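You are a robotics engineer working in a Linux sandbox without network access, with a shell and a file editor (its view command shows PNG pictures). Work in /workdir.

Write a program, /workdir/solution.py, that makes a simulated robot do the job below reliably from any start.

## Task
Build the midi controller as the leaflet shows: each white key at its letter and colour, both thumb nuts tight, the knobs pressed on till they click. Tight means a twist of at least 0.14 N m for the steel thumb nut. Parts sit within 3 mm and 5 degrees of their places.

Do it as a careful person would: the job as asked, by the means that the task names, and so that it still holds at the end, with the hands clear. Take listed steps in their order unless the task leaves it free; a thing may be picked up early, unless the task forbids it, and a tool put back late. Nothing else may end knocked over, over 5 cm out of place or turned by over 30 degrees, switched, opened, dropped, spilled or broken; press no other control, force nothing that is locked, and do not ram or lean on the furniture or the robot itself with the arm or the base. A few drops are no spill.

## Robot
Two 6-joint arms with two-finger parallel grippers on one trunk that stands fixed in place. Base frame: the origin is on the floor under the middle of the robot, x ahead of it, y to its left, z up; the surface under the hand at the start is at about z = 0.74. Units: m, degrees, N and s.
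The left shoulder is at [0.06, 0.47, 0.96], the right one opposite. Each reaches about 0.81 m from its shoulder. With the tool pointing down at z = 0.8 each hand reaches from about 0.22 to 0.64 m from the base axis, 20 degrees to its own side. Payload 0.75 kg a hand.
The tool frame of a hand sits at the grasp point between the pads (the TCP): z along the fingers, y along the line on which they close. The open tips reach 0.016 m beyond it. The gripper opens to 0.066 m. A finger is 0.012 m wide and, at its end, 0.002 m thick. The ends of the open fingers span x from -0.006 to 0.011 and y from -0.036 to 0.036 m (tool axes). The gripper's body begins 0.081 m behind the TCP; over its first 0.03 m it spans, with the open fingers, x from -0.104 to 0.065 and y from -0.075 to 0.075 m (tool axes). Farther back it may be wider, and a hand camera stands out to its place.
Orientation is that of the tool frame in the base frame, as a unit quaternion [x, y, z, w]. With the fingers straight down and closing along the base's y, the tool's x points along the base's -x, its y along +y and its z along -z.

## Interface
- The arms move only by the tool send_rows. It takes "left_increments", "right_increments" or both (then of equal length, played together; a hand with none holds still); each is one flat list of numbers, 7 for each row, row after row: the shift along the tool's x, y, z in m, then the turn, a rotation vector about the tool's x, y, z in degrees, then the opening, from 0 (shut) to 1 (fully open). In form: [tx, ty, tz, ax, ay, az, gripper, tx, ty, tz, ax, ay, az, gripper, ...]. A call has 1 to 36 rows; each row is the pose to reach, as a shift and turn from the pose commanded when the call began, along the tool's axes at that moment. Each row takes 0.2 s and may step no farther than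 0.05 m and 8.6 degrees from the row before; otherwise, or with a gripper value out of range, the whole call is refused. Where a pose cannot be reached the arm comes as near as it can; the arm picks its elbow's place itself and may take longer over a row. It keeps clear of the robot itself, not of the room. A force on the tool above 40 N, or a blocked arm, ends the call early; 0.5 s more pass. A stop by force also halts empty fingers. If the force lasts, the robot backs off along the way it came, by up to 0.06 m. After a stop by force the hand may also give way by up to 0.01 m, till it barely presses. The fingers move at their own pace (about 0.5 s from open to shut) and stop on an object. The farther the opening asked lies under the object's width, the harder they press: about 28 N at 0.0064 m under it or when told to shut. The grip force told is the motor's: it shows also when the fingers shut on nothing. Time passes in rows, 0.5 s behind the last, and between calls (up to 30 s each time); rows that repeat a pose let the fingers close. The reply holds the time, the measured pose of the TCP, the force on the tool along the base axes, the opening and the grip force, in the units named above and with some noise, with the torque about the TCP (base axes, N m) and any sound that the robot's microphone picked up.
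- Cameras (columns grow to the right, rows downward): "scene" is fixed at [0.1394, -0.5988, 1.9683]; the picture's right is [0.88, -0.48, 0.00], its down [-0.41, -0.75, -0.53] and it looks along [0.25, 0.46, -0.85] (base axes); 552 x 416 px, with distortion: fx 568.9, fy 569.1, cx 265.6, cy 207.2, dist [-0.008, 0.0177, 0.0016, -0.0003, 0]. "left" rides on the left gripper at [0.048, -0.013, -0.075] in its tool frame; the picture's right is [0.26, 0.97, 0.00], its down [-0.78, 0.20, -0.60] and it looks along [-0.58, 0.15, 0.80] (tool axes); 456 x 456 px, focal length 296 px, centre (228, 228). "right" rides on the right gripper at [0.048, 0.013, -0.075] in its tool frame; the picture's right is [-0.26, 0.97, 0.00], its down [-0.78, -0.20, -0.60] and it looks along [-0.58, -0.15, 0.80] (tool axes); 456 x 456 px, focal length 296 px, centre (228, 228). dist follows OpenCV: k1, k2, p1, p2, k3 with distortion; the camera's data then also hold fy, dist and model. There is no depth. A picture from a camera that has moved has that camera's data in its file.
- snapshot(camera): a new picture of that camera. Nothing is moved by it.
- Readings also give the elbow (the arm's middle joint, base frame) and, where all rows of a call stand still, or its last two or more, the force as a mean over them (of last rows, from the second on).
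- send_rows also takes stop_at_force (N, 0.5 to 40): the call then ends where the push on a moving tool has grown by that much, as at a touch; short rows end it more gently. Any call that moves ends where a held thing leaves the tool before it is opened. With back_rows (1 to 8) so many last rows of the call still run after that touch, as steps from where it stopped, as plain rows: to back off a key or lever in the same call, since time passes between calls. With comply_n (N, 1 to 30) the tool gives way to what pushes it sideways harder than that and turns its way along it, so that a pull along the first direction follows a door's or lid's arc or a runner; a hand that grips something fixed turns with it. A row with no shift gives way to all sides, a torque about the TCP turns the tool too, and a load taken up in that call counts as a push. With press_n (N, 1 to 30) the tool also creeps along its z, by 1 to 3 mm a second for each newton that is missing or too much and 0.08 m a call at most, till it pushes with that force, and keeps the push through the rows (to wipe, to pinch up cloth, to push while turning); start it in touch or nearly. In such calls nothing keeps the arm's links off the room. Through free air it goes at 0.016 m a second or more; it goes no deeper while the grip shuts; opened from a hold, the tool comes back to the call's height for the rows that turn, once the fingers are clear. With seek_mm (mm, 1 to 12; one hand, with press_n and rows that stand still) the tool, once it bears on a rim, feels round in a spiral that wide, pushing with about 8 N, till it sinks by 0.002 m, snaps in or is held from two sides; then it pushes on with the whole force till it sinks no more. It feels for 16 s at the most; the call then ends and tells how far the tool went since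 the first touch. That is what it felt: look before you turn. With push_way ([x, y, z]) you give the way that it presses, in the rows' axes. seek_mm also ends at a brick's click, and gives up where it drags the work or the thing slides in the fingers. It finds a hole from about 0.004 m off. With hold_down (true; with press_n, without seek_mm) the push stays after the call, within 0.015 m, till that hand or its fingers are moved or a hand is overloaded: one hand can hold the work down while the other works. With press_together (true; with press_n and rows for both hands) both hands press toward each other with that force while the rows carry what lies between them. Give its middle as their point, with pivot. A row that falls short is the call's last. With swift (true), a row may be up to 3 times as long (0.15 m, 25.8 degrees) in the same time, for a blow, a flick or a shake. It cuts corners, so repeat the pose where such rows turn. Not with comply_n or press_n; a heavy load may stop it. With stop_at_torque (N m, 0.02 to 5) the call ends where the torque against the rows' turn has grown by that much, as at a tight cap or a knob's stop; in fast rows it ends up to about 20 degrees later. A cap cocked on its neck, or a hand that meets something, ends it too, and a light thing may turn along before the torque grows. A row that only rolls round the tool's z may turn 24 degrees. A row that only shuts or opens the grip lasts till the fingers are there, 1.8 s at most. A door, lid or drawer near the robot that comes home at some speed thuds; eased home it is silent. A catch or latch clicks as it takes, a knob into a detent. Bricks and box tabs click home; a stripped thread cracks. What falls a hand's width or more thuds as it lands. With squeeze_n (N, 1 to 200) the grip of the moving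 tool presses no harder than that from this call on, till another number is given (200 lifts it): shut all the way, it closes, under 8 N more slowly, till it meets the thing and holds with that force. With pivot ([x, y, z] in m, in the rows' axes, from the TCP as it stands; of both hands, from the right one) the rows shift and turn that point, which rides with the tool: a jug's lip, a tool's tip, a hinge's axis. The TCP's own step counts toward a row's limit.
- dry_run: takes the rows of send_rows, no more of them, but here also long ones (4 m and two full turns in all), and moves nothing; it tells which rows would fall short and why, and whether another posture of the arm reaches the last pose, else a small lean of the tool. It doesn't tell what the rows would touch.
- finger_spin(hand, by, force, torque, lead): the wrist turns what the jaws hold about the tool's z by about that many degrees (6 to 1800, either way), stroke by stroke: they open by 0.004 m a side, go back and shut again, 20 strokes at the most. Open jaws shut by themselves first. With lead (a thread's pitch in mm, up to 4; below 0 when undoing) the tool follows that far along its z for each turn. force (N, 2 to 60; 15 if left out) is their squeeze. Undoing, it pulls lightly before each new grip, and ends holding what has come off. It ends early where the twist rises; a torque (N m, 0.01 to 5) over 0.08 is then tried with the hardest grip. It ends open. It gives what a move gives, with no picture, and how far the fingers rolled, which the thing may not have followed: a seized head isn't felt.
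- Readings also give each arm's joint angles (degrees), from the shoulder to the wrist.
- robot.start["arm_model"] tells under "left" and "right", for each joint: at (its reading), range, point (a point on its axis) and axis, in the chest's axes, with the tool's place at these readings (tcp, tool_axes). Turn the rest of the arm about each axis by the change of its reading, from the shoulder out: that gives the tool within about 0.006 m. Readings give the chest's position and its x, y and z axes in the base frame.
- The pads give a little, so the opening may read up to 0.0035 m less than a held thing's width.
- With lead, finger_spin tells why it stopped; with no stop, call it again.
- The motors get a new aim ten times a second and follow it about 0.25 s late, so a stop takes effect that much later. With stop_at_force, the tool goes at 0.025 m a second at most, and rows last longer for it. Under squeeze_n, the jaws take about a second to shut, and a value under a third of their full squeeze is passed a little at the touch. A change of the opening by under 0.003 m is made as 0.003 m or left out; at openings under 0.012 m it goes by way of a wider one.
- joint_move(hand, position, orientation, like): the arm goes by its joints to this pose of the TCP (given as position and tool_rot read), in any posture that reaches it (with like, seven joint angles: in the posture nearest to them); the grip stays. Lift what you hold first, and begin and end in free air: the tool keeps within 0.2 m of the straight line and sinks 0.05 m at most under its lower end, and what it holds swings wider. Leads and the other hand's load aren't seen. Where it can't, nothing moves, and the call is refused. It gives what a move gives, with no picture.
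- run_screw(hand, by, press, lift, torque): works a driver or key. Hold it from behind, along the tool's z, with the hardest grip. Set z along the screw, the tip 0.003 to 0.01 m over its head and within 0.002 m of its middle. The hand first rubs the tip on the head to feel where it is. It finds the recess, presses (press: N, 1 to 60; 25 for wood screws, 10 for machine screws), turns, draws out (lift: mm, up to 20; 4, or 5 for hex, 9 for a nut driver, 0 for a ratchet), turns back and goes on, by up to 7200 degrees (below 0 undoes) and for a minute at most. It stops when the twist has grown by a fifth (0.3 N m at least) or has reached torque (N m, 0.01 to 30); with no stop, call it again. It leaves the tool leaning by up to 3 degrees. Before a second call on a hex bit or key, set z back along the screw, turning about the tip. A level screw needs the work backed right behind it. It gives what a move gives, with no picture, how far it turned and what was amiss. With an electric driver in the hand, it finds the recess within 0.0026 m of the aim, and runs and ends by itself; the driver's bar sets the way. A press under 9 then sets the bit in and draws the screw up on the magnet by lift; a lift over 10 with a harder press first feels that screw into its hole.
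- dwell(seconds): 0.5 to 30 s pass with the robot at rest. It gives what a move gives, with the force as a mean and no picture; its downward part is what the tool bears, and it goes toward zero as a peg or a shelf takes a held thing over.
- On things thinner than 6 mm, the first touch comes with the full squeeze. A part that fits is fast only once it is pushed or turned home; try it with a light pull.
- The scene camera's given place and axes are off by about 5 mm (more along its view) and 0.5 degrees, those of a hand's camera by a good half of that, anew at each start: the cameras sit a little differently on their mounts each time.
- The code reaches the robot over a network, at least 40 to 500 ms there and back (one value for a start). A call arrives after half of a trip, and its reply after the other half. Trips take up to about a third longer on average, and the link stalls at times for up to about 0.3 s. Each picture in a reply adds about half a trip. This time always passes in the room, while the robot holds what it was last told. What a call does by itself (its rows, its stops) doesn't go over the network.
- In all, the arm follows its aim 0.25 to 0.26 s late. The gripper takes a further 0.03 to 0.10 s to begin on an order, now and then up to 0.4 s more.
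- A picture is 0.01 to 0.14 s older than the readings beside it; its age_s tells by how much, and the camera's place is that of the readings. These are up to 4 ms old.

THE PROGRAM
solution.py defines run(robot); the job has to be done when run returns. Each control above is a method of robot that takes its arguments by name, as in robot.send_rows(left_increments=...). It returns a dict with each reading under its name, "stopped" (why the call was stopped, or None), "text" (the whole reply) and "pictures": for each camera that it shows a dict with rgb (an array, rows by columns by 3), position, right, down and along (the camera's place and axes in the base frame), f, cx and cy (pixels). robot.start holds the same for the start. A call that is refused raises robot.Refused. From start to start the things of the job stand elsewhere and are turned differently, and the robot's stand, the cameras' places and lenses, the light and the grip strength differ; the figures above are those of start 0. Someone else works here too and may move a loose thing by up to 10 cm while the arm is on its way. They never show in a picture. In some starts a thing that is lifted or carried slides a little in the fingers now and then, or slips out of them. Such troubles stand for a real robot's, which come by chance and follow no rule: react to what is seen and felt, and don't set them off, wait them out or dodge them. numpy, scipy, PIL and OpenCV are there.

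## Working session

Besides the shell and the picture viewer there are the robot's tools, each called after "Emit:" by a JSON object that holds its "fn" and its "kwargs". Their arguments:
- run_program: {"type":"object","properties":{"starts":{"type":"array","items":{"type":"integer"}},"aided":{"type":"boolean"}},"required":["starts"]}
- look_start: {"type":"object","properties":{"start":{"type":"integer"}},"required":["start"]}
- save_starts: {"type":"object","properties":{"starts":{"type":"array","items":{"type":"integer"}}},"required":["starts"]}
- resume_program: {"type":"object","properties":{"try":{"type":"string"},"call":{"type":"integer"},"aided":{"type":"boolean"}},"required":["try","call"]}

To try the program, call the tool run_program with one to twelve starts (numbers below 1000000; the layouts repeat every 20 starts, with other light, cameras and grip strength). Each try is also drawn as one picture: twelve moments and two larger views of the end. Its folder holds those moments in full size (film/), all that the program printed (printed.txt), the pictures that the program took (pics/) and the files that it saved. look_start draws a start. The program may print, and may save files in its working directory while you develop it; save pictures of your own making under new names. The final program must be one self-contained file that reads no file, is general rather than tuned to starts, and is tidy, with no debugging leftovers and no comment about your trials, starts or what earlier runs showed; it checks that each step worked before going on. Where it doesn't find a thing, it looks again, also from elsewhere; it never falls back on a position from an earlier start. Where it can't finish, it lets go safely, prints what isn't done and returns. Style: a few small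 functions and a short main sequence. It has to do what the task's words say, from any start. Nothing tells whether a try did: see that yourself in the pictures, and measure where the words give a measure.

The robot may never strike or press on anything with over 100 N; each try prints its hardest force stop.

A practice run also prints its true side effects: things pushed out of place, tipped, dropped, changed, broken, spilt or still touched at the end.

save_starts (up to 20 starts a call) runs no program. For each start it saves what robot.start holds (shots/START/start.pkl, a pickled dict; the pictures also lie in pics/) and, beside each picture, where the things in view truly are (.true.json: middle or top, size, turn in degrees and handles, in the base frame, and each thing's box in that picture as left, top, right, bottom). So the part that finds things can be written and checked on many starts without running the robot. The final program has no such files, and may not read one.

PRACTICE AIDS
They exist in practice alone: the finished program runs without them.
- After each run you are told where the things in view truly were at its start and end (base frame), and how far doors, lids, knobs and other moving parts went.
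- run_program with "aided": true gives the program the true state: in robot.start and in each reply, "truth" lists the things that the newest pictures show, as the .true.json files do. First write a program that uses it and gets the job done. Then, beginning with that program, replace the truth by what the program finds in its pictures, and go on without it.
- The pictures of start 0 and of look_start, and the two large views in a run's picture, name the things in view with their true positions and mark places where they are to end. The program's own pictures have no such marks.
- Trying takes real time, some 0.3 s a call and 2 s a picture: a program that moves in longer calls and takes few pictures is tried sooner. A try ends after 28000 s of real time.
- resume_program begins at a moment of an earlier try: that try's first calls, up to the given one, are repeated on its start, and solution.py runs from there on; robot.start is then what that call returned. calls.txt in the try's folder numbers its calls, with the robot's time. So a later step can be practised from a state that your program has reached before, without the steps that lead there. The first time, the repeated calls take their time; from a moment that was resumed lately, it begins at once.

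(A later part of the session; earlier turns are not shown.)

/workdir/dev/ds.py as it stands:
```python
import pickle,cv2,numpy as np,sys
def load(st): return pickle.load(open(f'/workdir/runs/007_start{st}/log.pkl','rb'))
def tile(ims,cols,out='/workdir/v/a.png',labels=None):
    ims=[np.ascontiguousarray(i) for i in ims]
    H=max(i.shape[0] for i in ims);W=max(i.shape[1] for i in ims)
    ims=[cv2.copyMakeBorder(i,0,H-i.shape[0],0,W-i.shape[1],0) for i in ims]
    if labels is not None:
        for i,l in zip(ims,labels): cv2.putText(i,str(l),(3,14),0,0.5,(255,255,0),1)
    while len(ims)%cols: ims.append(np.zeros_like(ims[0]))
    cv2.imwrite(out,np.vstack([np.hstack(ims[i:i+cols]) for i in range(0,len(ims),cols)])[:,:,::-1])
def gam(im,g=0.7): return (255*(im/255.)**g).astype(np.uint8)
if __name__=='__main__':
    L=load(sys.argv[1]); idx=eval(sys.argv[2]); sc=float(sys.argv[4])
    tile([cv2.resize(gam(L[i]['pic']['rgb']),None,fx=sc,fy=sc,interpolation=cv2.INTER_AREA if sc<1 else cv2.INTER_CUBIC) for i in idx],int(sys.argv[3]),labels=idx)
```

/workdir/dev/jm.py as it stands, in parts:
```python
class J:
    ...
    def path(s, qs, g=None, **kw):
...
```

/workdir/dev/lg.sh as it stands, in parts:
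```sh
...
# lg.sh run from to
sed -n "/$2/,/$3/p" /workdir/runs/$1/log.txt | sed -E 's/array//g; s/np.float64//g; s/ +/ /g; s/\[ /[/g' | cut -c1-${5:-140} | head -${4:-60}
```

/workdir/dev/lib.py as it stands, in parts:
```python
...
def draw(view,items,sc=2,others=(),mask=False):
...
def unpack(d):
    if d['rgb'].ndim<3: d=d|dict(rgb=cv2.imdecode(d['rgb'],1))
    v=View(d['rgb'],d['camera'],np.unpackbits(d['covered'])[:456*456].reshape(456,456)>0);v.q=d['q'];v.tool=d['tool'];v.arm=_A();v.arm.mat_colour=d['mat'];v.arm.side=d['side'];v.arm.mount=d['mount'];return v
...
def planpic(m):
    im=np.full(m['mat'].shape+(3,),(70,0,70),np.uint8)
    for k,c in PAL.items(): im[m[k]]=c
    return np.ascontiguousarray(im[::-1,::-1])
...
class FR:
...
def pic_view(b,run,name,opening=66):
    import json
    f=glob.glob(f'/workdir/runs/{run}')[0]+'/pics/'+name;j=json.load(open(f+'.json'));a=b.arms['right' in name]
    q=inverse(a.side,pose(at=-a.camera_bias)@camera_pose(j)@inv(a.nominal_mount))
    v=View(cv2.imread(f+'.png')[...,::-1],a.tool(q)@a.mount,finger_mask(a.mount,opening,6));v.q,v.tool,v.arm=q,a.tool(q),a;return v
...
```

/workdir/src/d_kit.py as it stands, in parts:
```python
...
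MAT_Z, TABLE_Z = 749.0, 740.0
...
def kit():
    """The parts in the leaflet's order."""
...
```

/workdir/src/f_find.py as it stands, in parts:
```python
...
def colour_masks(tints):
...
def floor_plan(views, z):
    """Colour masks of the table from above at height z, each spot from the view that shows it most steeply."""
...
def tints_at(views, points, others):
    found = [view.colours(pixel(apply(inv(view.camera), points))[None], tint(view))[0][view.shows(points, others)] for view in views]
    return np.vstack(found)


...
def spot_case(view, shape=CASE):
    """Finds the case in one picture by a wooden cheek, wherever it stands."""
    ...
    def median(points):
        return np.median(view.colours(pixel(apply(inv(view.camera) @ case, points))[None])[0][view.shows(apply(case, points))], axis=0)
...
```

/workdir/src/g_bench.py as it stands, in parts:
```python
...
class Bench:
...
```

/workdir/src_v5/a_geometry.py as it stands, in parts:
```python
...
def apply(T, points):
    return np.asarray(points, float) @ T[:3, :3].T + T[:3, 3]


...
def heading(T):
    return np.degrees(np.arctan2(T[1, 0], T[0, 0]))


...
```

Emit:
{"fn": "run_program", "kwargs": {"starts": [20,21,22,23,24,25,26,27,28,33,35,38], "aided": true}}

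```text
start 20: the program ran to its end; ended at 962 s after 617 calls; force stops 0; side effects: none; picture: runs/027_start20/film.png
truly, at the start (base frame, m): contact strip middle [0.5, -0.2, 0.762], turned -90.0 degrees; low c key middle [0.627, 0.333, 0.756], turned 92.0 degrees; black key middle [0.615, -0.12, 0.761], turned -90.0 degrees; d key middle [0.452, 0.251, 0.756], turned -90.0 degrees; black key middle [0.615, -0.161, 0.761], turned -90.0 degrees; e key middle [0.617, 0.199, 0.756], turned -90.0 degrees; f key middle [0.404, 0.462, 0.747], turned 149.0 degrees; black key middle [0.615, -0.202, 0.761], turned -90.0 degrees; g key middle [0.452, 0.199, 0.756], turned -90.0 degrees; black key middle [0.615, -0.243, 0.761], turned -90.0 degrees; a key middle [0.62, 0.282, 0.756], turned -93.0 degrees; black key middle [0.626, -0.295, 0.761], turned -60.0 degrees; b key middle [0.452, 0.303, 0.756], turned -90.0 degrees; high c key middle [0.619, 0.397, 0.754], turned 82.0 degrees; control rail middle [0.417, 0.04, 0.768], turned -90.0 degrees; steel thumb nut middle [0.459, -0.129, 0.757], turned -44.0 degrees
truly, at the end (base frame, m): contact strip middle [0.517, 0.044, 0.764], turned 93.0 degrees; low c key middle [0.534, 0.126, 0.776], turned -87.0 degrees; black key middle [0.615, -0.12, 0.761], turned -90.0 degrees; d key middle [0.534, 0.103, 0.776], turned -87.0 degrees; black key middle [0.615, -0.161, 0.761], turned -90.0 degrees; e key middle [0.535, 0.08, 0.776], turned -87.0 degrees; f key middle [0.537, 0.056, 0.776], turned -87.0 degrees; black key middle [0.615, -0.202, 0.761], turned -90.0 degrees; g key middle [0.538, 0.033, 0.776], turned -87.0 degrees; black key middle [0.615, -0.243, 0.761], turned -90.0 degrees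; a key middle [0.539, 0.01, 0.776], turned -87.0 degrees; black key middle [0.626, -0.295, 0.761], turned -60.0 degrees; b key middle [0.54, -0.014, 0.776], turned -87.0 degrees; high c key middle [0.542, -0.038, 0.776], turned -87.0 degrees; control rail middle [0.514, 0.502, 0.751], turned 45.0 degrees; steel thumb nut middle [0.407, -0.15, 0.757], turned -146.0 degrees
high C key: the high C key is not where it was
C# key: the C# key is not where it was
,p,advance,lambda:p.seated);checkpoint(b,p.name)
    ~~~~~~~^^^^^^^^^^^^^^^^^^^^^^^^^^^^^
  File "solution.py", line 1711, in persist
    due(bench, part)
    ~~~^^^^^^^^^^^^^
  File "solution.py", line 1700, in advance
    carry(bench, part, next_move(bench, part))
                       ~~~~~~~~~^^^^^^^^^^^^^
  File "solution.py", line 1673, in next_move
    raise Stuck(f'there is no way to bring the {part.name} to its place')
<run_path>.Stuck: there is no way to bring the C# key to its place

9 of 19 615

start 21: the program ran to its end; ended at 436 s after 257 calls; force stops 0; side effects: none; picture: runs/027_start21/film.png
truly, at the start (base frame, m): contact strip middle [0.45, -0.2, 0.762], turned -90.0 degrees; low c key middle [0.567, 0.303, 0.756], turned -90.0 degrees; black key middle [0.565, -0.12, 0.761], turned -90.0 degrees; d key middle [0.402, 0.251, 0.756], turned -90.0 degrees; black key middle [0.565, -0.161, 0.761], turned -90.0 degrees; e key middle [0.567, 0.199, 0.756], turned -90.0 degrees; f key middle [0.39, 0.469, 0.747], turned -53.0 degrees; black key middle [0.565, -0.202, 0.761], turned -90.0 degrees; g key middle [0.402, 0.199, 0.756], turned -90.0 degrees; black key middle [0.565, -0.243, 0.761], turned -90.0 degrees; a key middle [0.567, 0.251, 0.756], turned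 -90.0 degrees; black key middle [0.433, -0.4, 0.752], turned 167.0 degrees; b key middle [0.379, 0.291, 0.756], turned -89.0 degrees; high c key middle [0.593, 0.417, 0.753], turned 50.0 degrees; control rail middle [0.367, 0.04, 0.768], turned -90.0 degrees; steel thumb nut middle [0.377, -0.112, 0.757], turned 138.0 degrees
truly, at the end (base frame, m): contact strip middle [0.461, 0.043, 0.764], turned 93.0 degrees; low c key middle [0.476, 0.126, 0.78], turned -85.0 degrees; black key middle [0.565, -0.12, 0.761], turned -90.0 degrees; d key middle [0.402, 0.251, 0.756], turned -90.0 degrees; black key middle [0.565, -0.161, 0.761], turned -90.0 degrees; e key middle [0.567, 0.199, 0.756], turned -90.0 degrees; f key middle [0.39, 0.469, 0.747], turned -53.0 degrees; black key middle [0.565, -0.202, 0.761], turned -90.0 degrees; g key middle [0.402, 0.199, 0.756], turned -90.0 degrees; black key middle [0.565, -0.243, 0.761], turned -90.0 degrees; a key middle [0.567, 0.251, 0.756], turned -90.0 degrees; black key middle [0.433, -0.4, 0.752], turned 167.0 degrees; b key middle [0.379, 0.291, 0.756], turned -89.0 degrees; high c key middle [0.593, 0.417, 0.753], turned 51.0 degrees; control rail middle [0.583, -0.362, 0.751], turned -180.0 degrees; steel thumb nut middle [0.377, -0.112, 0.757], turned 138.0 degrees
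contact strip: stopped in row 4 (right hand): the held thing left the tool; the commanded pose is now the measured one
b,p,advance,lambda:p.seated);checkpoint(b,p.name)
    ~~~~~~~^^^^^^^^^^^^^^^^^^^^^^^^^^^^^
  File "solution.py", line 1711, in persist
    due(bench, part)
    ~~~^^^^^^^^^^^^^
  File "solution.py", line 1700, in advance
    carry(bench, part, next_move(bench, part))
                       ~~~~~~~~~^^^^^^^^^^^^^
  File "solution.py", line 1673, in next_move
    raise Stuck(f'there is no way to bring the {part.name} to its place')
<run_path>.Stuck: there is no way to bring the C key to its place

1 of 19 255

start 22: the program ran to its end; ended at 809 s after 436 calls; force stops 0; side effects: mini key b is still touched; picture: runs/027_start22/film.png
truly, at the start (base frame, m): contact strip middle [0.4, -0.35, 0.762], turned -90.0 degrees; low c key middle [0.517, 0.153, 0.756], turned -90.0 degrees; black key middle [0.546, -0.271, 0.761], turned -75.0 degrees; d key middle [0.352, 0.101, 0.756], turned -90.0 degrees; black key middle [0.515, -0.311, 0.761], turned -90.0 degrees; e key middle [0.517, 0.049, 0.756], turned -90.0 degrees; f key middle [0.288, 0.254, 0.755], turned -175.0 degrees; black key middle [0.515, -0.352, 0.761], turned -90.0 degrees; g key middle [0.352, 0.049, 0.756], turned -90.0 degrees; black key middle [0.515, -0.393, 0.761], turned -90.0 degrees; a key middle [0.517, 0.101, 0.756], turned -90.0 degrees; black key middle [0.529, -0.484, 0.758], turned -177.0 degrees; b key middle [0.352, 0.153, 0.756], turned -90.0 degrees; high c key middle [0.484, 0.274, 0.754], turned 9.0 degrees; control rail middle [0.317, -0.11, 0.768], turned -90.0 degrees; steel thumb nut middle [0.286, -0.309, 0.757], turned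 35.0 degrees
truly, at the end (base frame, m): contact strip middle [0.452, -0.111, 0.764], turned -90.0 degrees; low c key middle [0.471, -0.028, 0.776], turned -90.0 degrees; black key middle [0.546, -0.271, 0.761], turned -75.0 degrees; d key middle [0.472, -0.051, 0.776], turned -90.0 degrees; black key middle [0.515, -0.311, 0.761], turned -90.0 degrees; e key middle [0.471, -0.075, 0.776], turned -90.0 degrees; f key middle [0.288, 0.254, 0.755], turned -175.0 degrees; black key middle [0.515, -0.352, 0.761], turned -90.0 degrees; g key middle [0.352, 0.049, 0.756], turned -90.0 degrees; black key middle [0.515, -0.393, 0.761], turned -90.0 degrees; a key middle [0.517, 0.101, 0.756], turned -90.0 degrees; black key middle [0.529, -0.484, 0.758], turned -177.0 degrees; b key middle [0.343, 0.011, 0.848], turned -92.0 degrees; high c key middle [0.484, 0.274, 0.754], turned 9.0 degrees; control rail middle [0.317, -0.11, 0.768], turned -90.0 degrees; steel thumb nut middle [0.286, -0.309, 0.757], turned 35.0 degrees
E key: stopped (right hand): the held thing left the tool; the commanded pose is now the measured one
E key: the fingers missed
E key: the fingers missed
E key: the fingers missed
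E key: the fingers missed
E key: the fingers missed
E key: the fingers missed
E key: the fingers missed
E key: the fingers missed
E key: the fingers missed
Traceback (most recent call last):
  File "solution.py", line 1821, in run
    persist(b,p,advance,lambda:p.seated);checkpoint(b,p.name)
    ~~~~~~~^^^^^^^^^^^^^^^^^^^^^^^^^^^^^
  File "solution.py", line 1716, in persist
    raise Stuck(f'the {part.name} would not go in')
<run_path>.Stuck: the E key would not go in

3 of 19 436

start 23: the program ran to its end; ended at 1246 s after 757 calls; force stops 0; side effects: none; picture: runs/027_start23/film.png
truly, at the start (base frame, m): contact strip middle [0.45, -0.3, 0.762], turned -90.0 degrees; low c key middle [0.567, 0.203, 0.756], turned -90.0 degrees; black key middle [0.565, -0.22, 0.761], turned -90.0 degrees; d key middle [0.402, 0.151, 0.756], turned -90.0 degrees; black key middle [0.565, -0.261, 0.761], turned -90.0 degrees; e key middle [0.567, 0.099, 0.756], turned -90.0 degrees; f key middle [0.373, 0.348, 0.747], turned 132.0 degrees; black key middle [0.565, -0.302, 0.761], turned -90.0 degrees; g key middle [0.402, 0.099, 0.756], turned -90.0 degrees; black key middle [0.565, -0.343, 0.761], turned -90.0 degrees; a key middle [0.567, 0.151, 0.756], turned -90.0 degrees; black key middle [0.525, -0.399, 0.761], turned -114.0 degrees; b key middle [0.402, 0.203, 0.756], turned -90.0 degrees; high c key middle [0.632, 0.341, 0.747], turned 78.0 degrees; control rail middle [0.367, -0.06, 0.768], turned -90.0 degrees; steel thumb nut middle [0.399, -0.22, 0.757], turned 28.0 degrees
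truly, at the end (base frame, m): contact strip middle [0.466, -0.063, 0.764], turned 87.0 degrees; low c key middle [0.491, 0.019, 0.776], turned -93.0 degrees; black key middle [0.565, -0.22, 0.761], turned -90.0 degrees; d key middle [0.489, -0.006, 0.776], turned -93.0 degrees; black key middle [0.51, -0.062, 0.781], turned -92.0 degrees; e key middle [0.489, -0.028, 0.776], turned -93.0 degrees; f key middle [0.488, -0.053, 0.776], turned -93.0 degrees; black key middle [0.514, 0.007, 0.781], turned -93.0 degrees; g key middle [0.485, -0.076, 0.776], turned -93.0 degrees; black key middle [0.509, -0.089, 0.781], turned -93.0 degrees; a key middle [0.484, -0.099, 0.776], turned -93.0 degrees; black key middle [0.512, -0.021, 0.781], turned -92.0 degrees; b key middle [0.483, -0.122, 0.776], turned -93.0 degrees; high c key middle [0.482, -0.146, 0.776], turned -93.0 degrees; control rail middle [0.515, 0.382, 0.751], turned 32.0 degrees; steel thumb nut middle [0.399, -0.22, 0.757], turned 28.0 degrees
A# key: the A# key is not where it was
A# key: the A# key is not where it was
A# key: the A# key is not where it was
A# key: the A# key is not where it was
A# key: the A# key is not where it was
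A# key: the A# key is not where it was
A# key: the A# key is not where it was
A# key: the A# key is not where it was
A# key: the A# key is not where it was
A# key: the A# key is not where it was
Traceback (most recent call last):
  File "solution.py", line 1821, in run
    persist(b,p,advance,lambda:p.seated);checkpoint(b,p.name)
    ~~~~~~~^^^^^^^^^^^^^^^^^^^^^^^^^^^^^
  File "solution.py", line 1716, in persist
    raise Stuck(f'the {part.name} would not go in')
<run_path>.Stuck: the A# key would not go in

13 of 19 755

start 24: the program ran to its end; ended at 1401 s after 775 calls; force stops 0; side effects: none; picture: runs/027_start24/film.png
truly, at the start (base frame, m): contact strip middle [0.5, -0.25, 0.762], turned -90.0 degrees; low c key middle [0.617, 0.253, 0.756], turned -90.0 degrees; black key middle [0.615, -0.17, 0.761], turned -90.0 degrees; d key middle [0.452, 0.201, 0.756], turned -90.0 degrees; black key middle [0.615, -0.211, 0.761], turned -90.0 degrees; e key middle [0.617, 0.149, 0.756], turned -90.0 degrees; f key middle [0.519, 0.362, 0.754], turned -171.0 degrees; black key middle [0.615, -0.252, 0.761], turned -90.0 degrees; g key middle [0.452, 0.149, 0.756], turned -90.0 degrees; black key middle [0.615, -0.293, 0.761], turned -90.0 degrees; a key middle [0.617, 0.201, 0.756], turned -90.0 degrees; black key middle [0.66, -0.433, 0.752], turned -97.0 degrees; b key middle [0.452, 0.253, 0.756], turned -90.0 degrees; high c key middle [0.64, 0.36, 0.754], turned 156.0 degrees; control rail middle [0.417, -0.01, 0.768], turned -90.0 degrees; steel thumb nut middle [0.425, -0.173, 0.757], turned -90.0 degrees
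truly, at the end (base frame, m): contact strip middle [0.517, -0.016, 0.764], turned 86.0 degrees; low c key middle [0.542, 0.064, 0.776], turned -94.0 degrees; black key middle [0.615, -0.17, 0.761], turned -90.0 degrees; d key middle [0.54, 0.041, 0.776], turned -94.0 degrees; black key middle [0.422, 0.11, 0.761], turned -47.0 degrees; e key middle [0.539, 0.017, 0.776], turned -94.0 degrees; f key middle [0.537, -0.006, 0.776], turned -94.0 degrees; black key middle [0.615, -0.252, 0.761], turned -90.0 degrees; g key middle [0.536, -0.029, 0.776], turned -94.0 degrees; black key middle [0.615, -0.293, 0.761], turned -90.0 degrees; a key middle [0.535, -0.053, 0.776], turned -93.0 degrees; black key middle [0.66, -0.433, 0.752], turned -97.0 degrees; b key middle [0.533, -0.076, 0.776], turned -94.0 degrees; high c key middle [0.532, -0.099, 0.776], turned -94.0 degrees; control rail middle [0.401, -0.487, 0.751], turned 103.0 degrees; steel thumb nut middle [0.425, -0.173, 0.757], turned -90.0 degrees
C# key: the C# key is not where it was
C# key: the C# key is not where it was
C# key: the C# key is not where it was put
C# key: the fingers missed
C# key: the C# key is not where it was
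C# key: the C# key is not where it was
C# key: the C# key is not where it was
C# key: the C# key is not where it was
C# key: the C# key is not where it was
C# key: the C# key is not where it was
Traceback (most recent call last):
  File "solution.py", line 1821, in run
    persist(b,p,advance,lambda:p.seated);checkpoint(b,p.name)
    ~~~~~~~^^^^^^^^^^^^^^^^^^^^^^^^^^^^^
  File "solution.py", line 1716, in persist
    raise Stuck(f'the {part.name} would not go in')
<run_path>.Stuck: the C# key would not go in

9 of 19 773

start 25: the program ran to its end; ended at 1188 s after 694 calls; force stops 0; side effects: none; picture: runs/027_start25/film.png
truly, at the start (base frame, m): contact strip middle [0.4, -0.2, 0.762], turned -90.0 degrees; low c key middle [0.517, 0.303, 0.756], turned -90.0 degrees; black key middle [0.515, -0.12, 0.761], turned -90.0 degrees; d key middle [0.352, 0.251, 0.756], turned -90.0 degrees; black key middle [0.517, -0.172, 0.761], turned 91.0 degrees; e key middle [0.517, 0.199, 0.756], turned -90.0 degrees; f key middle [0.347, 0.429, 0.753], turned 151.0 degrees; black key middle [0.515, -0.202, 0.761], turned -90.0 degrees; g key middle [0.352, 0.199, 0.756], turned -90.0 degrees; black key middle [0.515, -0.243, 0.761], turned -90.0 degrees; a key middle [0.524, 0.257, 0.756], turned -81.0 degrees; black key middle [0.494, -0.422, 0.752], turned 37.0 degrees; b key middle [0.352, 0.303, 0.756], turned -90.0 degrees; high c key middle [0.514, 0.441, 0.753], turned 165.0 degrees; control rail middle [0.317, 0.04, 0.768], turned -90.0 degrees; steel thumb nut middle [0.325, -0.123, 0.757], turned -90.0 degrees
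truly, at the end (base frame, m): contact strip middle [0.452, 0.039, 0.764], turned -90.0 degrees; low c key middle [0.472, 0.122, 0.776], turned -90.0 degrees; black key middle [0.515, -0.12, 0.761], turned -90.0 degrees; d key middle [0.472, 0.099, 0.776], turned -90.0 degrees; black key middle [0.496, 0.113, 0.781], turned -90.0 degrees; e key middle [0.472, 0.075, 0.776], turned -90.0 degrees; f key middle [0.472, 0.052, 0.776], turned -90.0 degrees; black key middle [0.496, 0.084, 0.781], turned -90.0 degrees; g key middle [0.472, 0.028, 0.776], turned -90.0 degrees; black key middle [0.515, -0.243, 0.761], turned -90.0 degrees; a key middle [0.472, 0.005, 0.776], turned -90.0 degrees; black key middle [0.494, -0.422, 0.752], turned 37.0 degrees; b key middle [0.472, -0.019, 0.776], turned -90.0 degrees; high c key middle [0.472, -0.042, 0.776], turned -90.0 degrees; control rail middle [0.317, 0.04, 0.768], turned -90.0 degrees; orange knob middle [0.36, -0.203, 0.757], turned -96.0 degrees
F# key: the F# key is not where it was
F# key: the F# key is not where it was
F# key: the F# key is not where it was
F# key: the F# key is not where it was
F# key: the F# key is not where it was
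F# key: the F# key is not where it was
F# key: the F# key is not where it was
F# key: the F# key is not where it was
F# key: the F# key is not where it was
F# key: the F# key is not where it was
Traceback (most recent call last):
  File "solution.py", line 1821, in run
    persist(b,p,advance,lambda:p.seated);checkpoint(b,p.name)
    ~~~~~~~^^^^^^^^^^^^^^^^^^^^^^^^^^^^^
  File "solution.py", line 1716, in persist
    raise Stuck(f'the {part.name} would not go in')
<run_path>.Stuck: the F# key would not go in

11 of 19 692

start 26: the program ran to its end; ended at 1128 s after 683 calls; force stops 0; side effects: none; picture: runs/027_start26/film.png
truly, at the start (base frame, m): contact strip middle [0.5, -0.25, 0.762], turned -90.0 degrees; low c key middle [0.617, 0.253, 0.756], turned -90.0 degrees; black key middle [0.615, -0.17, 0.761], turned -90.0 degrees; d key middle [0.452, 0.201, 0.756], turned -90.0 degrees; black key middle [0.615, -0.211, 0.761], turned -90.0 degrees; e key middle [0.617, 0.149, 0.756], turned -90.0 degrees; f key middle [0.397, 0.364, 0.754], turned 13.0 degrees; black key middle [0.615, -0.252, 0.761], turned -90.0 degrees; g key middle [0.452, 0.149, 0.756], turned -90.0 degrees; black key middle [0.615, -0.293, 0.761], turned -90.0 degrees; a key middle [0.617, 0.201, 0.756], turned -90.0 degrees; black key middle [0.438, -0.432, 0.752], turned -109.0 degrees; b key middle [0.452, 0.253, 0.756], turned -90.0 degrees; high c key middle [0.665, 0.299, 0.756], turned -92.0 degrees; control rail middle [0.443, -0.042, 0.767], turned 88.0 degrees; steel thumb nut middle [0.406, -0.208, 0.757], turned 68.0 degrees
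truly, at the end (base frame, m): low c key middle [0.537, 0.07, 0.776], turned -94.0 degrees; black key middle [0.615, -0.17, 0.761], turned -90.0 degrees; d key middle [0.535, 0.047, 0.776], turned -94.0 degrees; black key middle [0.615, -0.211, 0.761], turned -90.0 degrees; e key middle [0.535, 0.024, 0.776], turned -94.0 degrees; f key middle [0.532, 0.0, 0.776], turned -94.0 degrees; black key middle [0.615, -0.252, 0.761], turned -90.0 degrees; g key middle [0.531, -0.023, 0.776], turned -93.0 degrees; black key middle [0.615, -0.293, 0.761], turned -90.0 degrees; a key middle [0.53, -0.047, 0.776], turned -94.0 degrees; black key middle [0.438, -0.432, 0.752], turned -109.0 degrees; b key middle [0.528, -0.07, 0.776], turned -94.0 degrees; high c key middle [0.526, -0.093, 0.776], turned -94.0 degrees; control rail middle [0.418, 0.466, 0.751], turned -76.0 degrees; steel thumb nut middle [0.406, -0.208, 0.757], turned 68.0 degrees; orange knob middle [0.439, -0.293, 0.757], turned -72.0 degrees
C# key: the C# key is not where it was
C# key: the C# key is not where it was
C# key: the C# key is not where it was
C# key: the C# key is not where it was
C# key: the C# key is not where it was
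C# key: the C# key is not where it was
C# key: the C# key is not where it was
C# key: the C# key is not where it was
C# key: the C# key is not where it was
C# key: the C# key is not where it was
Traceback (most recent call last):
  File "solution.py", line 1821, in run
    persist(b,p,advance,lambda:p.seated);checkpoint(b,p.name)
    ~~~~~~~^^^^^^^^^^^^^^^^^^^^^^^^^^^^^
  File "solution.py", line 1716, in persist
    raise Stuck(f'the {part.name} would not go in')
<run_path>.Stuck: the C# key would not go in

9 of 19 681

start 27: the program ran to its end; ended at 2099 s after 1585 calls; force stops 0; side effects: none; picture: runs/027_start27/film.png
truly, at the start (base frame, m): contact strip middle [0.45, -0.3, 0.762], turned -90.0 degrees; low c key middle [0.567, 0.203, 0.756], turned -90.0 degrees; black key middle [0.611, -0.225, 0.761], turned -82.0 degrees; d key middle [0.402, 0.151, 0.756], turned -90.0 degrees; black key middle [0.565, -0.261, 0.761], turned -90.0 degrees; e key middle [0.567, 0.099, 0.756], turned -90.0 degrees; f key middle [0.392, 0.308, 0.753], turned -118.0 degrees; black key middle [0.565, -0.302, 0.761], turned -90.0 degrees; g key middle [0.402, 0.099, 0.756], turned -90.0 degrees; black key middle [0.565, -0.343, 0.761], turned -90.0 degrees; a key middle [0.567, 0.151, 0.756], turned -90.0 degrees; black key middle [0.605, -0.478, 0.752], turned 71.0 degrees; b key middle [0.402, 0.203, 0.756], turned -90.0 degrees; high c key middle [0.603, 0.307, 0.755], turned 35.0 degrees; control rail middle [0.319, -0.059, 0.76], turned -91.0 degrees; steel thumb nut middle [0.375, -0.223, 0.757], turned -90.0 degrees
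truly, at the end (base frame, m): contact strip middle [0.46, -0.055, 0.764], turned -89.0 degrees; low c key middle [0.478, 0.028, 0.776], turned -88.0 degrees; black key middle [0.504, -0.051, 0.781], turned -89.0 degrees; d key middle [0.479, 0.004, 0.776], turned -89.0 degrees; black key middle [0.502, 0.019, 0.781], turned -88.0 degrees; e key middle [0.48, -0.02, 0.776], turned -89.0 degrees; f key middle [0.481, -0.043, 0.776], turned -89.0 degrees; black key middle [0.503, -0.009, 0.781], turned -89.0 degrees; g key middle [0.481, -0.067, 0.776], turned -88.0 degrees; black key middle [0.505, -0.078, 0.781], turned -89.0 degrees; a key middle [0.482, -0.09, 0.776], turned -89.0 degrees; black key middle [0.505, -0.105, 0.781], turned -89.0 degrees; b key middle [0.482, -0.114, 0.776], turned -89.0 degrees; high c key middle [0.482, -0.137, 0.776], turned -88.0 degrees; control rail middle [0.539, -0.053, 0.8], turned -89.0 degrees; steel thumb nut middle [0.536, 0.053, 0.807], turned -51.0 degrees
C# key: the C# key does not go down
left thumb nut: twist 0.39 N m
right thumb nut: twist 0.40 N m
19 of 19 1581

start 28: the program ran to its end; ended at 2572 s after 1874 calls; force stops 0; side effects: mini rail on the floor; mini key gs is still touched; picture: runs/027_start28/film.png
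truly, at the start (base frame, m): contact strip middle [0.45, -0.3, 0.762], turned -90.0 degrees; low c key middle [0.567, 0.203, 0.756], turned -90.0 degrees; black key middle [0.565, -0.22, 0.761], turned -90.0 degrees; d key middle [0.402, 0.151, 0.756], turned -90.0 degrees; black key middle [0.565, -0.261, 0.761], turned -90.0 degrees; e key middle [0.567, 0.099, 0.756], turned -90.0 degrees; f key middle [0.421, 0.31, 0.754], turned 138.0 degrees; black key middle [0.565, -0.302, 0.761], turned -90.0 degrees; g key middle [0.402, 0.099, 0.756], turned -90.0 degrees; black key middle [0.565, -0.343, 0.761], turned -90.0 degrees; a key middle [0.567, 0.151, 0.756], turned -90.0 degrees; black key middle [0.636, -0.486, 0.752], turned -73.0 degrees; b key middle [0.402, 0.203, 0.756], turned -90.0 degrees; high c key middle [0.567, 0.255, 0.756], turned -90.0 degrees; control rail middle [0.31, -0.044, 0.759], turned 89.0 degrees; steel thumb nut middle [0.294, -0.243, 0.75], turned 94.0 degrees
truly, at the end (base frame, m): contact strip middle [0.475, -0.071, 0.764], turned 88.0 degrees; low c key middle [0.497, 0.01, 0.776], turned -92.0 degrees; black key middle [0.481, 0.079, 0.761], turned -88.0 degrees; d key middle [0.496, -0.014, 0.776], turned -93.0 degrees; black key middle [0.521, -0.002, 0.781], turned -92.0 degrees; e key middle [0.495, -0.038, 0.776], turned -93.0 degrees; f key middle [0.494, -0.061, 0.776], turned -92.0 degrees; black key middle [0.567, -0.302, 0.761], turned -90.0 degrees; g key middle [0.493, -0.084, 0.776], turned -92.0 degrees; black key middle [0.526, 0.002, 0.818], turned -93.0 degrees; a key middle [0.492, -0.108, 0.776], turned -92.0 degrees; black key middle [0.636, -0.486, 0.752], turned -73.0 degrees; b key middle [0.491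, -0.131, 0.776], turned -92.0 degrees; high c key middle [0.49, -0.155, 0.776], turned -92.0 degrees; control rail middle [0.261, -0.04, 0.011], turned 98.0 degrees; steel thumb nut middle [0.294, -0.243, 0.75], turned 94.0 degrees
C# key: the C# key is not where it was
C# key: the C# key does not go down
C# key: the C# key does not go down
C# key: the C# key does not go down
C# key: the C# key does not go down
C# key: the C# key is not where it was put
C# key: the C# key does not go down
C# key: the C# key does not go down
Traceback (most recent call last):
  File "solution.py", line 1821, in run
    persist(b,p,advance,lambda:p.seated);checkpoint(b,p.name)
    ~~~~~~~^^^^^^^^^^^^^^^^^^^^^^^^^^^^^
  File "solution.py", line 1716, in persist
    raise Stuck(f'the {part.name} would not go in')
<run_path>.Stuck: the C# key would not go in

9 of 19 1874

start 33: the program ran to its end; ended at 47 s after 19 calls; force stops 0; side effects: none; picture: runs/027_start33/film.png
truly, at the start (base frame, m): contact strip middle [0.45, -0.3, 0.762], turned -90.0 degrees; low c key middle [0.567, 0.203, 0.756], turned -90.0 degrees; black key middle [0.565, -0.22, 0.761], turned -90.0 degrees; d key middle [0.402, 0.151, 0.756], turned -90.0 degrees; black key middle [0.565, -0.261, 0.761], turned -90.0 degrees; e key middle [0.567, 0.099, 0.756], turned -90.0 degrees; f key middle [0.366, 0.359, 0.747], turned 112.0 degrees; black key middle [0.565, -0.302, 0.761], turned -90.0 degrees; g key middle [0.359, 0.111, 0.756], turned 85.0 degrees; black key middle [0.565, -0.343, 0.761], turned -90.0 degrees; a key middle [0.567, 0.151, 0.756], turned -90.0 degrees; black key middle [0.645, -0.474, 0.752], turned -136.0 degrees; b key middle [0.402, 0.203, 0.756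], turned -90.0 degrees; high c key middle [0.559, 0.364, 0.747], turned -127.0 degrees; control rail middle [0.367, -0.06, 0.768], turned -90.0 degrees; steel thumb nut middle [0.394, -0.233, 0.757], turned -78.0 degrees
truly, at the end (base frame, m): contact strip middle [0.45, -0.3, 0.762], turned -90.0 degrees; low c key middle [0.567, 0.203, 0.756], turned -90.0 degrees; black key middle [0.565, -0.22, 0.761], turned -90.0 degrees; d key middle [0.402, 0.151, 0.756], turned -90.0 degrees; black key middle [0.565, -0.261, 0.761], turned -90.0 degrees; e key middle [0.567, 0.099, 0.756], turned -90.0 degrees; f key middle [0.366, 0.359, 0.747], turned 112.0 degrees; black key middle [0.565, -0.302, 0.761], turned -90.0 degrees; g key middle [0.359, 0.111, 0.756], turned 85.0 degrees; black key middle [0.565, -0.343, 0.761], turned -90.0 degrees; a key middle [0.567, 0.151, 0.756], turned -90.0 degrees; black key middle [0.645, -0.474, 0.752], turned -136.0 degrees; b key middle [0.402, 0.203, 0.756], turned -90.0 degrees; high c key middle [0.559, 0.364, 0.747], turned -127.0 degrees; control rail middle [0.367, -0.06, 0.768], turned -90.0 degrees; steel thumb nut middle [0.394, -0.233, 0.757], turned -78.0 degrees
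", line 1817, in run
    b.survey();checkpoint(b,'survey')
    ~~~~~~~~^^
  File "solution.py", line 1113, in survey
    self.case = self.home = calibrate(self.use(arm), self.home)
                            ~~~~~~~~~^^^^^^^^^^^^^^^^^^^^^^^^^^
  File "solution.py", line 1021, in calibrate
    view, found = first_sight(arm)
                  ~~~~~~~~~~~^^^^^
  File "solution.py", line 1016, in first_sight
    raise Stuck('the case is not to be seen')
<run_path>.Stuck: the case is not to be seen

0 of 19 17

start 35: the program ran to its end; ended at 737 s after 468 calls; force stops 0; side effects: mini key g is still touched; picture: runs/027_start35/film.png
truly, at the start (base frame, m): contact strip middle [0.4, -0.3, 0.762], turned -90.0 degrees; low c key middle [0.517, 0.203, 0.756], turned -90.0 degrees; black key middle [0.515, -0.22, 0.761], turned -90.0 degrees; d key middle [0.352, 0.151, 0.756], turned -90.0 degrees; black key middle [0.515, -0.261, 0.761], turned -90.0 degrees; e key middle [0.517, 0.099, 0.756], turned -90.0 degrees; f key middle [0.367, 0.276, 0.756], turned -117.0 degrees; black key middle [0.515, -0.302, 0.761], turned -90.0 degrees; g key middle [0.352, 0.099, 0.756], turned -90.0 degrees; black key middle [0.515, -0.343, 0.761], turned -90.0 degrees; a key middle [0.517, 0.151, 0.756], turned -90.0 degrees; black key middle [0.497, -0.5, 0.752], turned 4.0 degrees; b key middle [0.352, 0.203, 0.756], turned -90.0 degrees; high c key middle [0.517, 0.255, 0.756], turned -90.0 degrees; control rail middle [0.317, -0.06, 0.768], turned -90.0 degrees; steel thumb nut middle [0.359, -0.223, 0.757], turned 41.0 degrees
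truly, at the end (base frame, m): low c key middle [0.471, 0.023, 0.776], turned -90.0 degrees; black key middle [0.515, -0.22, 0.761], turned -90.0 degrees; d key middle [0.472, -0.001, 0.776], turned -90.0 degrees; black key middle [0.515, -0.261, 0.761], turned -90.0 degrees; e key middle [0.471, -0.024, 0.776], turned -90.0 degrees; f key middle [0.472, -0.048, 0.776], turned -90.0 degrees; black key middle [0.515, -0.302, 0.761], turned -90.0 degrees; g key middle [0.327, 0.024, 0.864], turned 93.0 degrees; black key middle [0.515, -0.343, 0.761], turned -90.0 degrees; a key middle [0.517, 0.151, 0.756], turned -90.0 degrees; black key middle [0.497, -0.5, 0.752], turned 4.0 degrees; b key middle [0.352, 0.203, 0.756], turned -90.0 degrees; high c key middle [0.517, 0.255, 0.756], turned -90.0 degrees; control rail middle [0.317, -0.06, 0.768], turned -90.0 degrees; steel thumb nut middle [0.359, -0.223, 0.757], turned 41.0 degrees; steel thumb nut middle [0.253, -0.262, 0.75], turned -83.0 degrees
G key: stopped in row 6 (right hand): the held thing left the tool; the commanded pose is now the measured one
G key: the fingers missed
G key: the fingers missed
G key: the fingers missed
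G key: the fingers missed
G key: the fingers missed
G key: the fingers missed
G key: the fingers missed
G key: the fingers missed
G key: the fingers missed
Traceback (most recent call last):
  File "solution.py", line 1821, in run
    persist(b,p,advance,lambda:p.seated);checkpoint(b,p.name)
    ~~~~~~~^^^^^^^^^^^^^^^^^^^^^^^^^^^^^
  File "solution.py", line 1716, in persist
    raise Stuck(f'the {part.name} would not go in')
<run_path>.Stuck: the G key would not go in

5 of 19 468

start 38: the program ran to its end; ended at 340 s after 180 calls; force stops 0; side effects: none; picture: runs/027_start38/film.png
truly, at the start (base frame, m): contact strip middle [0.45, -0.3, 0.762], turned -90.0 degrees; low c key middle [0.615, 0.204, 0.756], turned -99.0 degrees; black key middle [0.538, -0.21, 0.761], turned -79.0 degrees; d key middle [0.402, 0.151, 0.756], turned -90.0 degrees; black key middle [0.565, -0.261, 0.761], turned -90.0 degrees; e key middle [0.567, 0.099, 0.756], turned -90.0 degrees; f key middle [0.401, 0.356, 0.747], turned -110.0 degrees; black key middle [0.565, -0.302, 0.761], turned -90.0 degrees; g key middle [0.402, 0.099, 0.756], turned -90.0 degrees; black key middle [0.565, -0.343, 0.761], turned -90.0 degrees; a key middle [0.567, 0.151, 0.756], turned -90.0 degrees; black key middle [0.563, -0.431, 0.746], turned 91.0 degrees; b key middle [0.402, 0.203, 0.756], turned -90.0 degrees; high c key middle [0.563, 0.332, 0.753], turned 163.0 degrees; control rail middle [0.367, -0.06, 0.768], turned -90.0 degrees; steel thumb nut middle [0.375, -0.223, 0.757], turned -90.0 degrees
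truly, at the end (base frame, m): contact strip middle [0.461, -0.062, 0.766], turned 87.0 degrees; low c key middle [0.615, 0.204, 0.756], turned -99.0 degrees; black key middle [0.538, -0.21, 0.761], turned -79.0 degrees; d key middle [0.402, 0.151, 0.756], turned -90.0 degrees; black key middle [0.565, -0.261, 0.761], turned -90.0 degrees; e key middle [0.567, 0.099, 0.756], turned -90.0 degrees; f key middle [0.401, 0.356, 0.747], turned -110.0 degrees; black key middle [0.565, -0.302, 0.761], turned -90.0 degrees; g key middle [0.402, 0.099, 0.756], turned -90.0 degrees; black key middle [0.565, -0.343, 0.761], turned -90.0 degrees; a key middle [0.567, 0.151, 0.756], turned -90.0 degrees; black key middle [0.563, -0.431, 0.746], turned 91.0 degrees; b key middle [0.402, 0.203, 0.756], turned -90.0 degrees; high c key middle [0.563, 0.332, 0.753], turned 163.0 degrees; control rail middle [0.43, -0.47, 0.751], turned -13.0 degrees; steel thumb nut middle [0.375, -0.223, 0.757], turned -90.0 degrees
nce,lambda:p.seated);checkpoint(b,p.name)
    ~~~~~~~^^^^^^^^^^^^^^^^^^^^^^^^^^^^^
  File "solution.py", line 1711, in persist
    due(bench, part)
    ~~~^^^^^^^^^^^^^
  File "solution.py", line 1700, in advance
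    carry(bench, part, next_move(bench, part))
                       ~~~~~~~~~^^^^^^^^^^^^^
  File "solution.py", line 1673, in next_move
    raise Stuck(f'there is no way to bring the {part.name} to its place')
<run_path>.Stuck: there is no way to bring the contact strip to its place

0 of 19 178
```

```bash
cd /workdir; for s in 23 25 26; do echo "== $s"; grep -n -B4 -A3 -m1 "MISHAP" runs/027_start$s/log.txt | sed -E 's/array//g; s/np.float64//g; s/ +/ /g; s/\[ /[/g' | cut -c1-150; done; echo == 33; head -5 runs/027_start33/log.txt | cut -c1-150; ls runs/027_start33/pics | head -20
```

```text
== 23
417-CHECKPOINT G# key 645 cpu 116
418-MOVE A# key right [-3. 0. 17.5] 12 1 seat t 1000.3
419- part A# key 0.29 0.76 84 [1. 0.49 -0.16 -1.55 0.33 0.01]
420- shot 79 fetch A# key
421:MISHAP the A# key is not where it was
422- case 0.75 1618 (([-0.55, -0.1 , 0.63, -0.1 , -0.01, 0.01]), (0.8))
423-spot A# key 0.7 (([559.9 , -232.37, 751.18]), ([0. , 0.05, 1. ]))
424-MOVE A# key right [-3. 0. 17.5] 12 1 seat t 1022.9
== 25
349-CHECKPOINT D# key 538 cpu 90
350-MOVE F# key right [-36. 0. 17.5] 36 1 seat t 766.3
351- part F# key 0.08 0.94 119 [0.4 -1.45 -0.08 -2.63 0.24 0.45]
352- shot 64 fetch F# key
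353:MISHAP the F# key is not where it was
354- case 0.85 1760 (([0.09, -0.15, 0.24, 0.22, -0.23, 0.01]), (0.3))
355-spot F# key 0.67 (([487.2 , -419.55, 741.99]), ([-0.08, -0.05, 1. ]))
356-MOVE F# key right [-36. 0. 17.5] 36 1 seat t 856.8
== 26
322-CHECKPOINT high C key 539 cpu 104
323-MOVE C# key right [-3. 0. 17.5] 12 1 (([428., -148., 749.]), -60) t 812.4
324- part C# key 0.08 0.71 91 [2.5 0.56 -0.56 0.06 0.5 -0.5 ]
325- shot 56 fetch C# key
326:MISHAP the C# key is not where it was
327- case 0.86 1651 (([0.5 , 0.1 , 0.19, -0.06, -0.38, -0.01]), (0.4))
328-spot C# key 0.76 (([626.31, -258.31, 751.85]), ([0.01, 0.01, 1. ]))
329-MOVE C# key right [-3. 0. 17.5] 12 1 (([428., -148., 749.]), -60) t 843.7
== 33
start 16
Traceback (most recent call last):
  File "solution.py", line 1817, in run
    b.survey();checkpoint(b,'survey')
    ~~~~~~~~^^
000_left.json
000_left.png
000_right.json
000_right.png
000_scene.json
000_scene.png
008_left.json
008_left.png
012_left.json
012_left.png
015_left.json
015_left.png
018_left.json
018_left.png
021_left.json
021_left.png
024_left.json
024_left.png
```

```bash
cd /workdir/dev; cat >> lib.py <<'E'
def ld(run,i):
    d=pickle.load(open(glob.glob(f'/workdir/runs/{run}')[0]+'/v%03d.pkl'%i,'rb'));v=unpack(d);v.arm.in_hand=d['in_hand'];v.arm.opening=d['opening'];return d,v
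E
cat > /tmp/q.py <<'E'
import sys;sys.path.insert(0,'/workdir/dev')
from lib import *
ims=[];P={p.name:p for p in kit()}
for run,i in(('027_start23',79),('027_start25',64),('027_start26',56)):
    d,v=ld(run,i);p=P[d['tag'][6:]];T=d['items'][0];t=tints_at([v],apply(T,p.inside),[]);print(np.median(t,0),{k:round(m.mean(),2) for k,m in colour_masks(t).items() if m.any()},v.arm.mat_colour)
    ims.append(cv2.resize(draw(v,[(p.shape,T)]),(380,380)))
ims+=[cv2.resize(cv2.imread(f'/workdir/runs/027_start33/pics/{n}_left.png')[...,::-1],(380,380)) for n in('008','012','015','018','021')]
tile(ims,4,out='/workdir/v/a.png')
E
python3 /tmp/q.py
```

```text
[0.14 0.09 0.21] {'mat': np.float64(0.02), 'grey': np.float64(0.98), 'bare': np.float64(0.02), 'white': np.float64(0.53), 'black': np.float64(0.28), 'strip': np.float64(0.93), 'steel': np.float64(0.98)} [54.68 60.78 52.9 ]
[0.13 0.1  0.61] {'grey': np.float64(0.97), 'wood': np.float64(0.02), 'cheek': np.float64(0.02), 'bare': np.float64(0.03), 'white': np.float64(0.9), 'black': np.float64(0.07), 'strip': np.float64(0.95), 'table': np.float64(0.03), 'steel': np.float64(0.95)} [62.98 69.59 58.37]
[0.14 0.09 0.55] {'grey': np.float64(1.0), 'white': np.float64(0.82), 'black': np.float64(0.08), 'strip': np.float64(1.0), 'steel': np.float64(1.0)} [49.05 55.88 50.14]
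```

View /workdir/v/a.png

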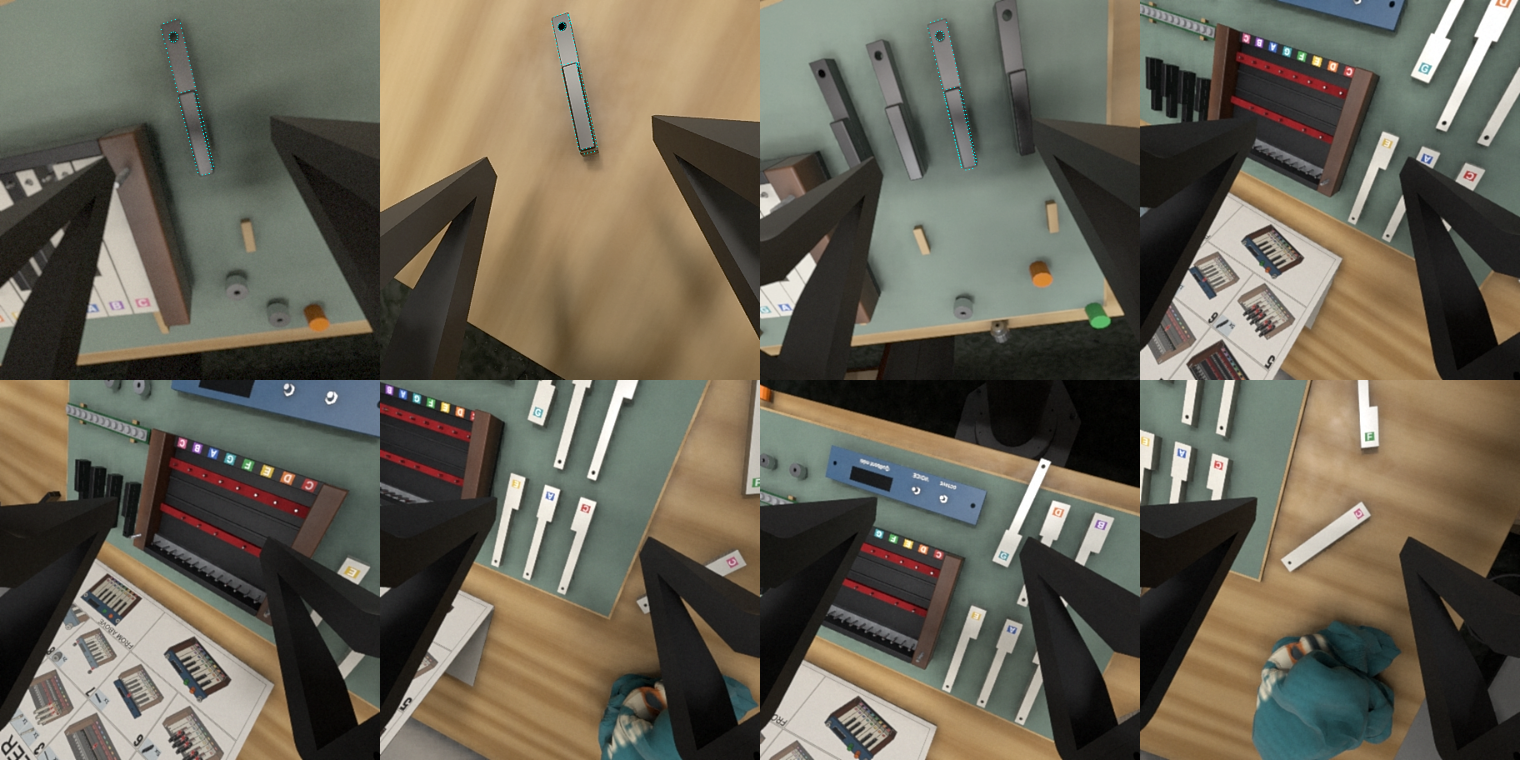

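```bash
cd /workdir/dev; cat > /tmp/q.py <<'E'
import sys;sys.path.insert(0,'/workdir/dev')
from lib import *
import json,lib
F=lib.fit
def ff(*a):
    f=F(*a);print('   ',round(f.share,2),int(f.count),f.T[:3,3].round(),round(heading(f.T)));return f
b=Bench(FR());ims=[]
for a in b.arms: a.camera_bias=a.camera_bias*0
for n in('008','012'):
    v=pic_view(b,'027_start33',n+'_left');m=floor_plan([v],MAT_Z+32);ims.append(planpic(m)[:,150:550]);lib.fit=ff;spot_case(v)
    print(np.median(v.rgb[20:40,150:200].reshape(-1,3),0))
tile(ims,2,out='/workdir/v/a.png')
E
python3 /tmp/q.py
```

```text
    0.3 231 [540.  -6. 761.] 177
    0.18 50 [ 477. -217.  741.] 166
    0.21 75 [ 505. -212.  750.] -3
    0.36 287 [531. -19. 729.] -4
    0.16 65 [ 532. -193.  737.] 2
    0.36 288 [531. -19. 729.] -4
    0.23 187 [530.  11. 786.] -180
    0.31 49 [ 559. -212.  755.] 178
    0.36 288 [531. -20. 729.] -4
    0.21 65 [542. 172. 750.] -4
    0.25 76 [530. 172. 746.] 177
    0.3 231 [540.  -6. 761.] 177
[111. 128. 117.]
    0.33 217 [542. -32. 752.] 177
    0.2 144 [ 515. -278.  705.] 177
    0.12 72 [ 515. -260.  737.] -7
    0.36 286 [530. -32. 747.] -6
    0.25 162 [419. -13. 773.] 178
    0.12 58 [ 444. -244.  737.] 177
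    0.1 48 [ 438. -232.  753.] -2
    0.3 171 [448. -28. 749.] -3
    0.12 85 [659. -55. 733.] 169
    0.15 43 [ 632. -259.  744.] 174
    0.22 117 [ 610. -223.  755.] -8
    0.11 79 [659. -34. 764.] -17
[114. 131. 120.]
```

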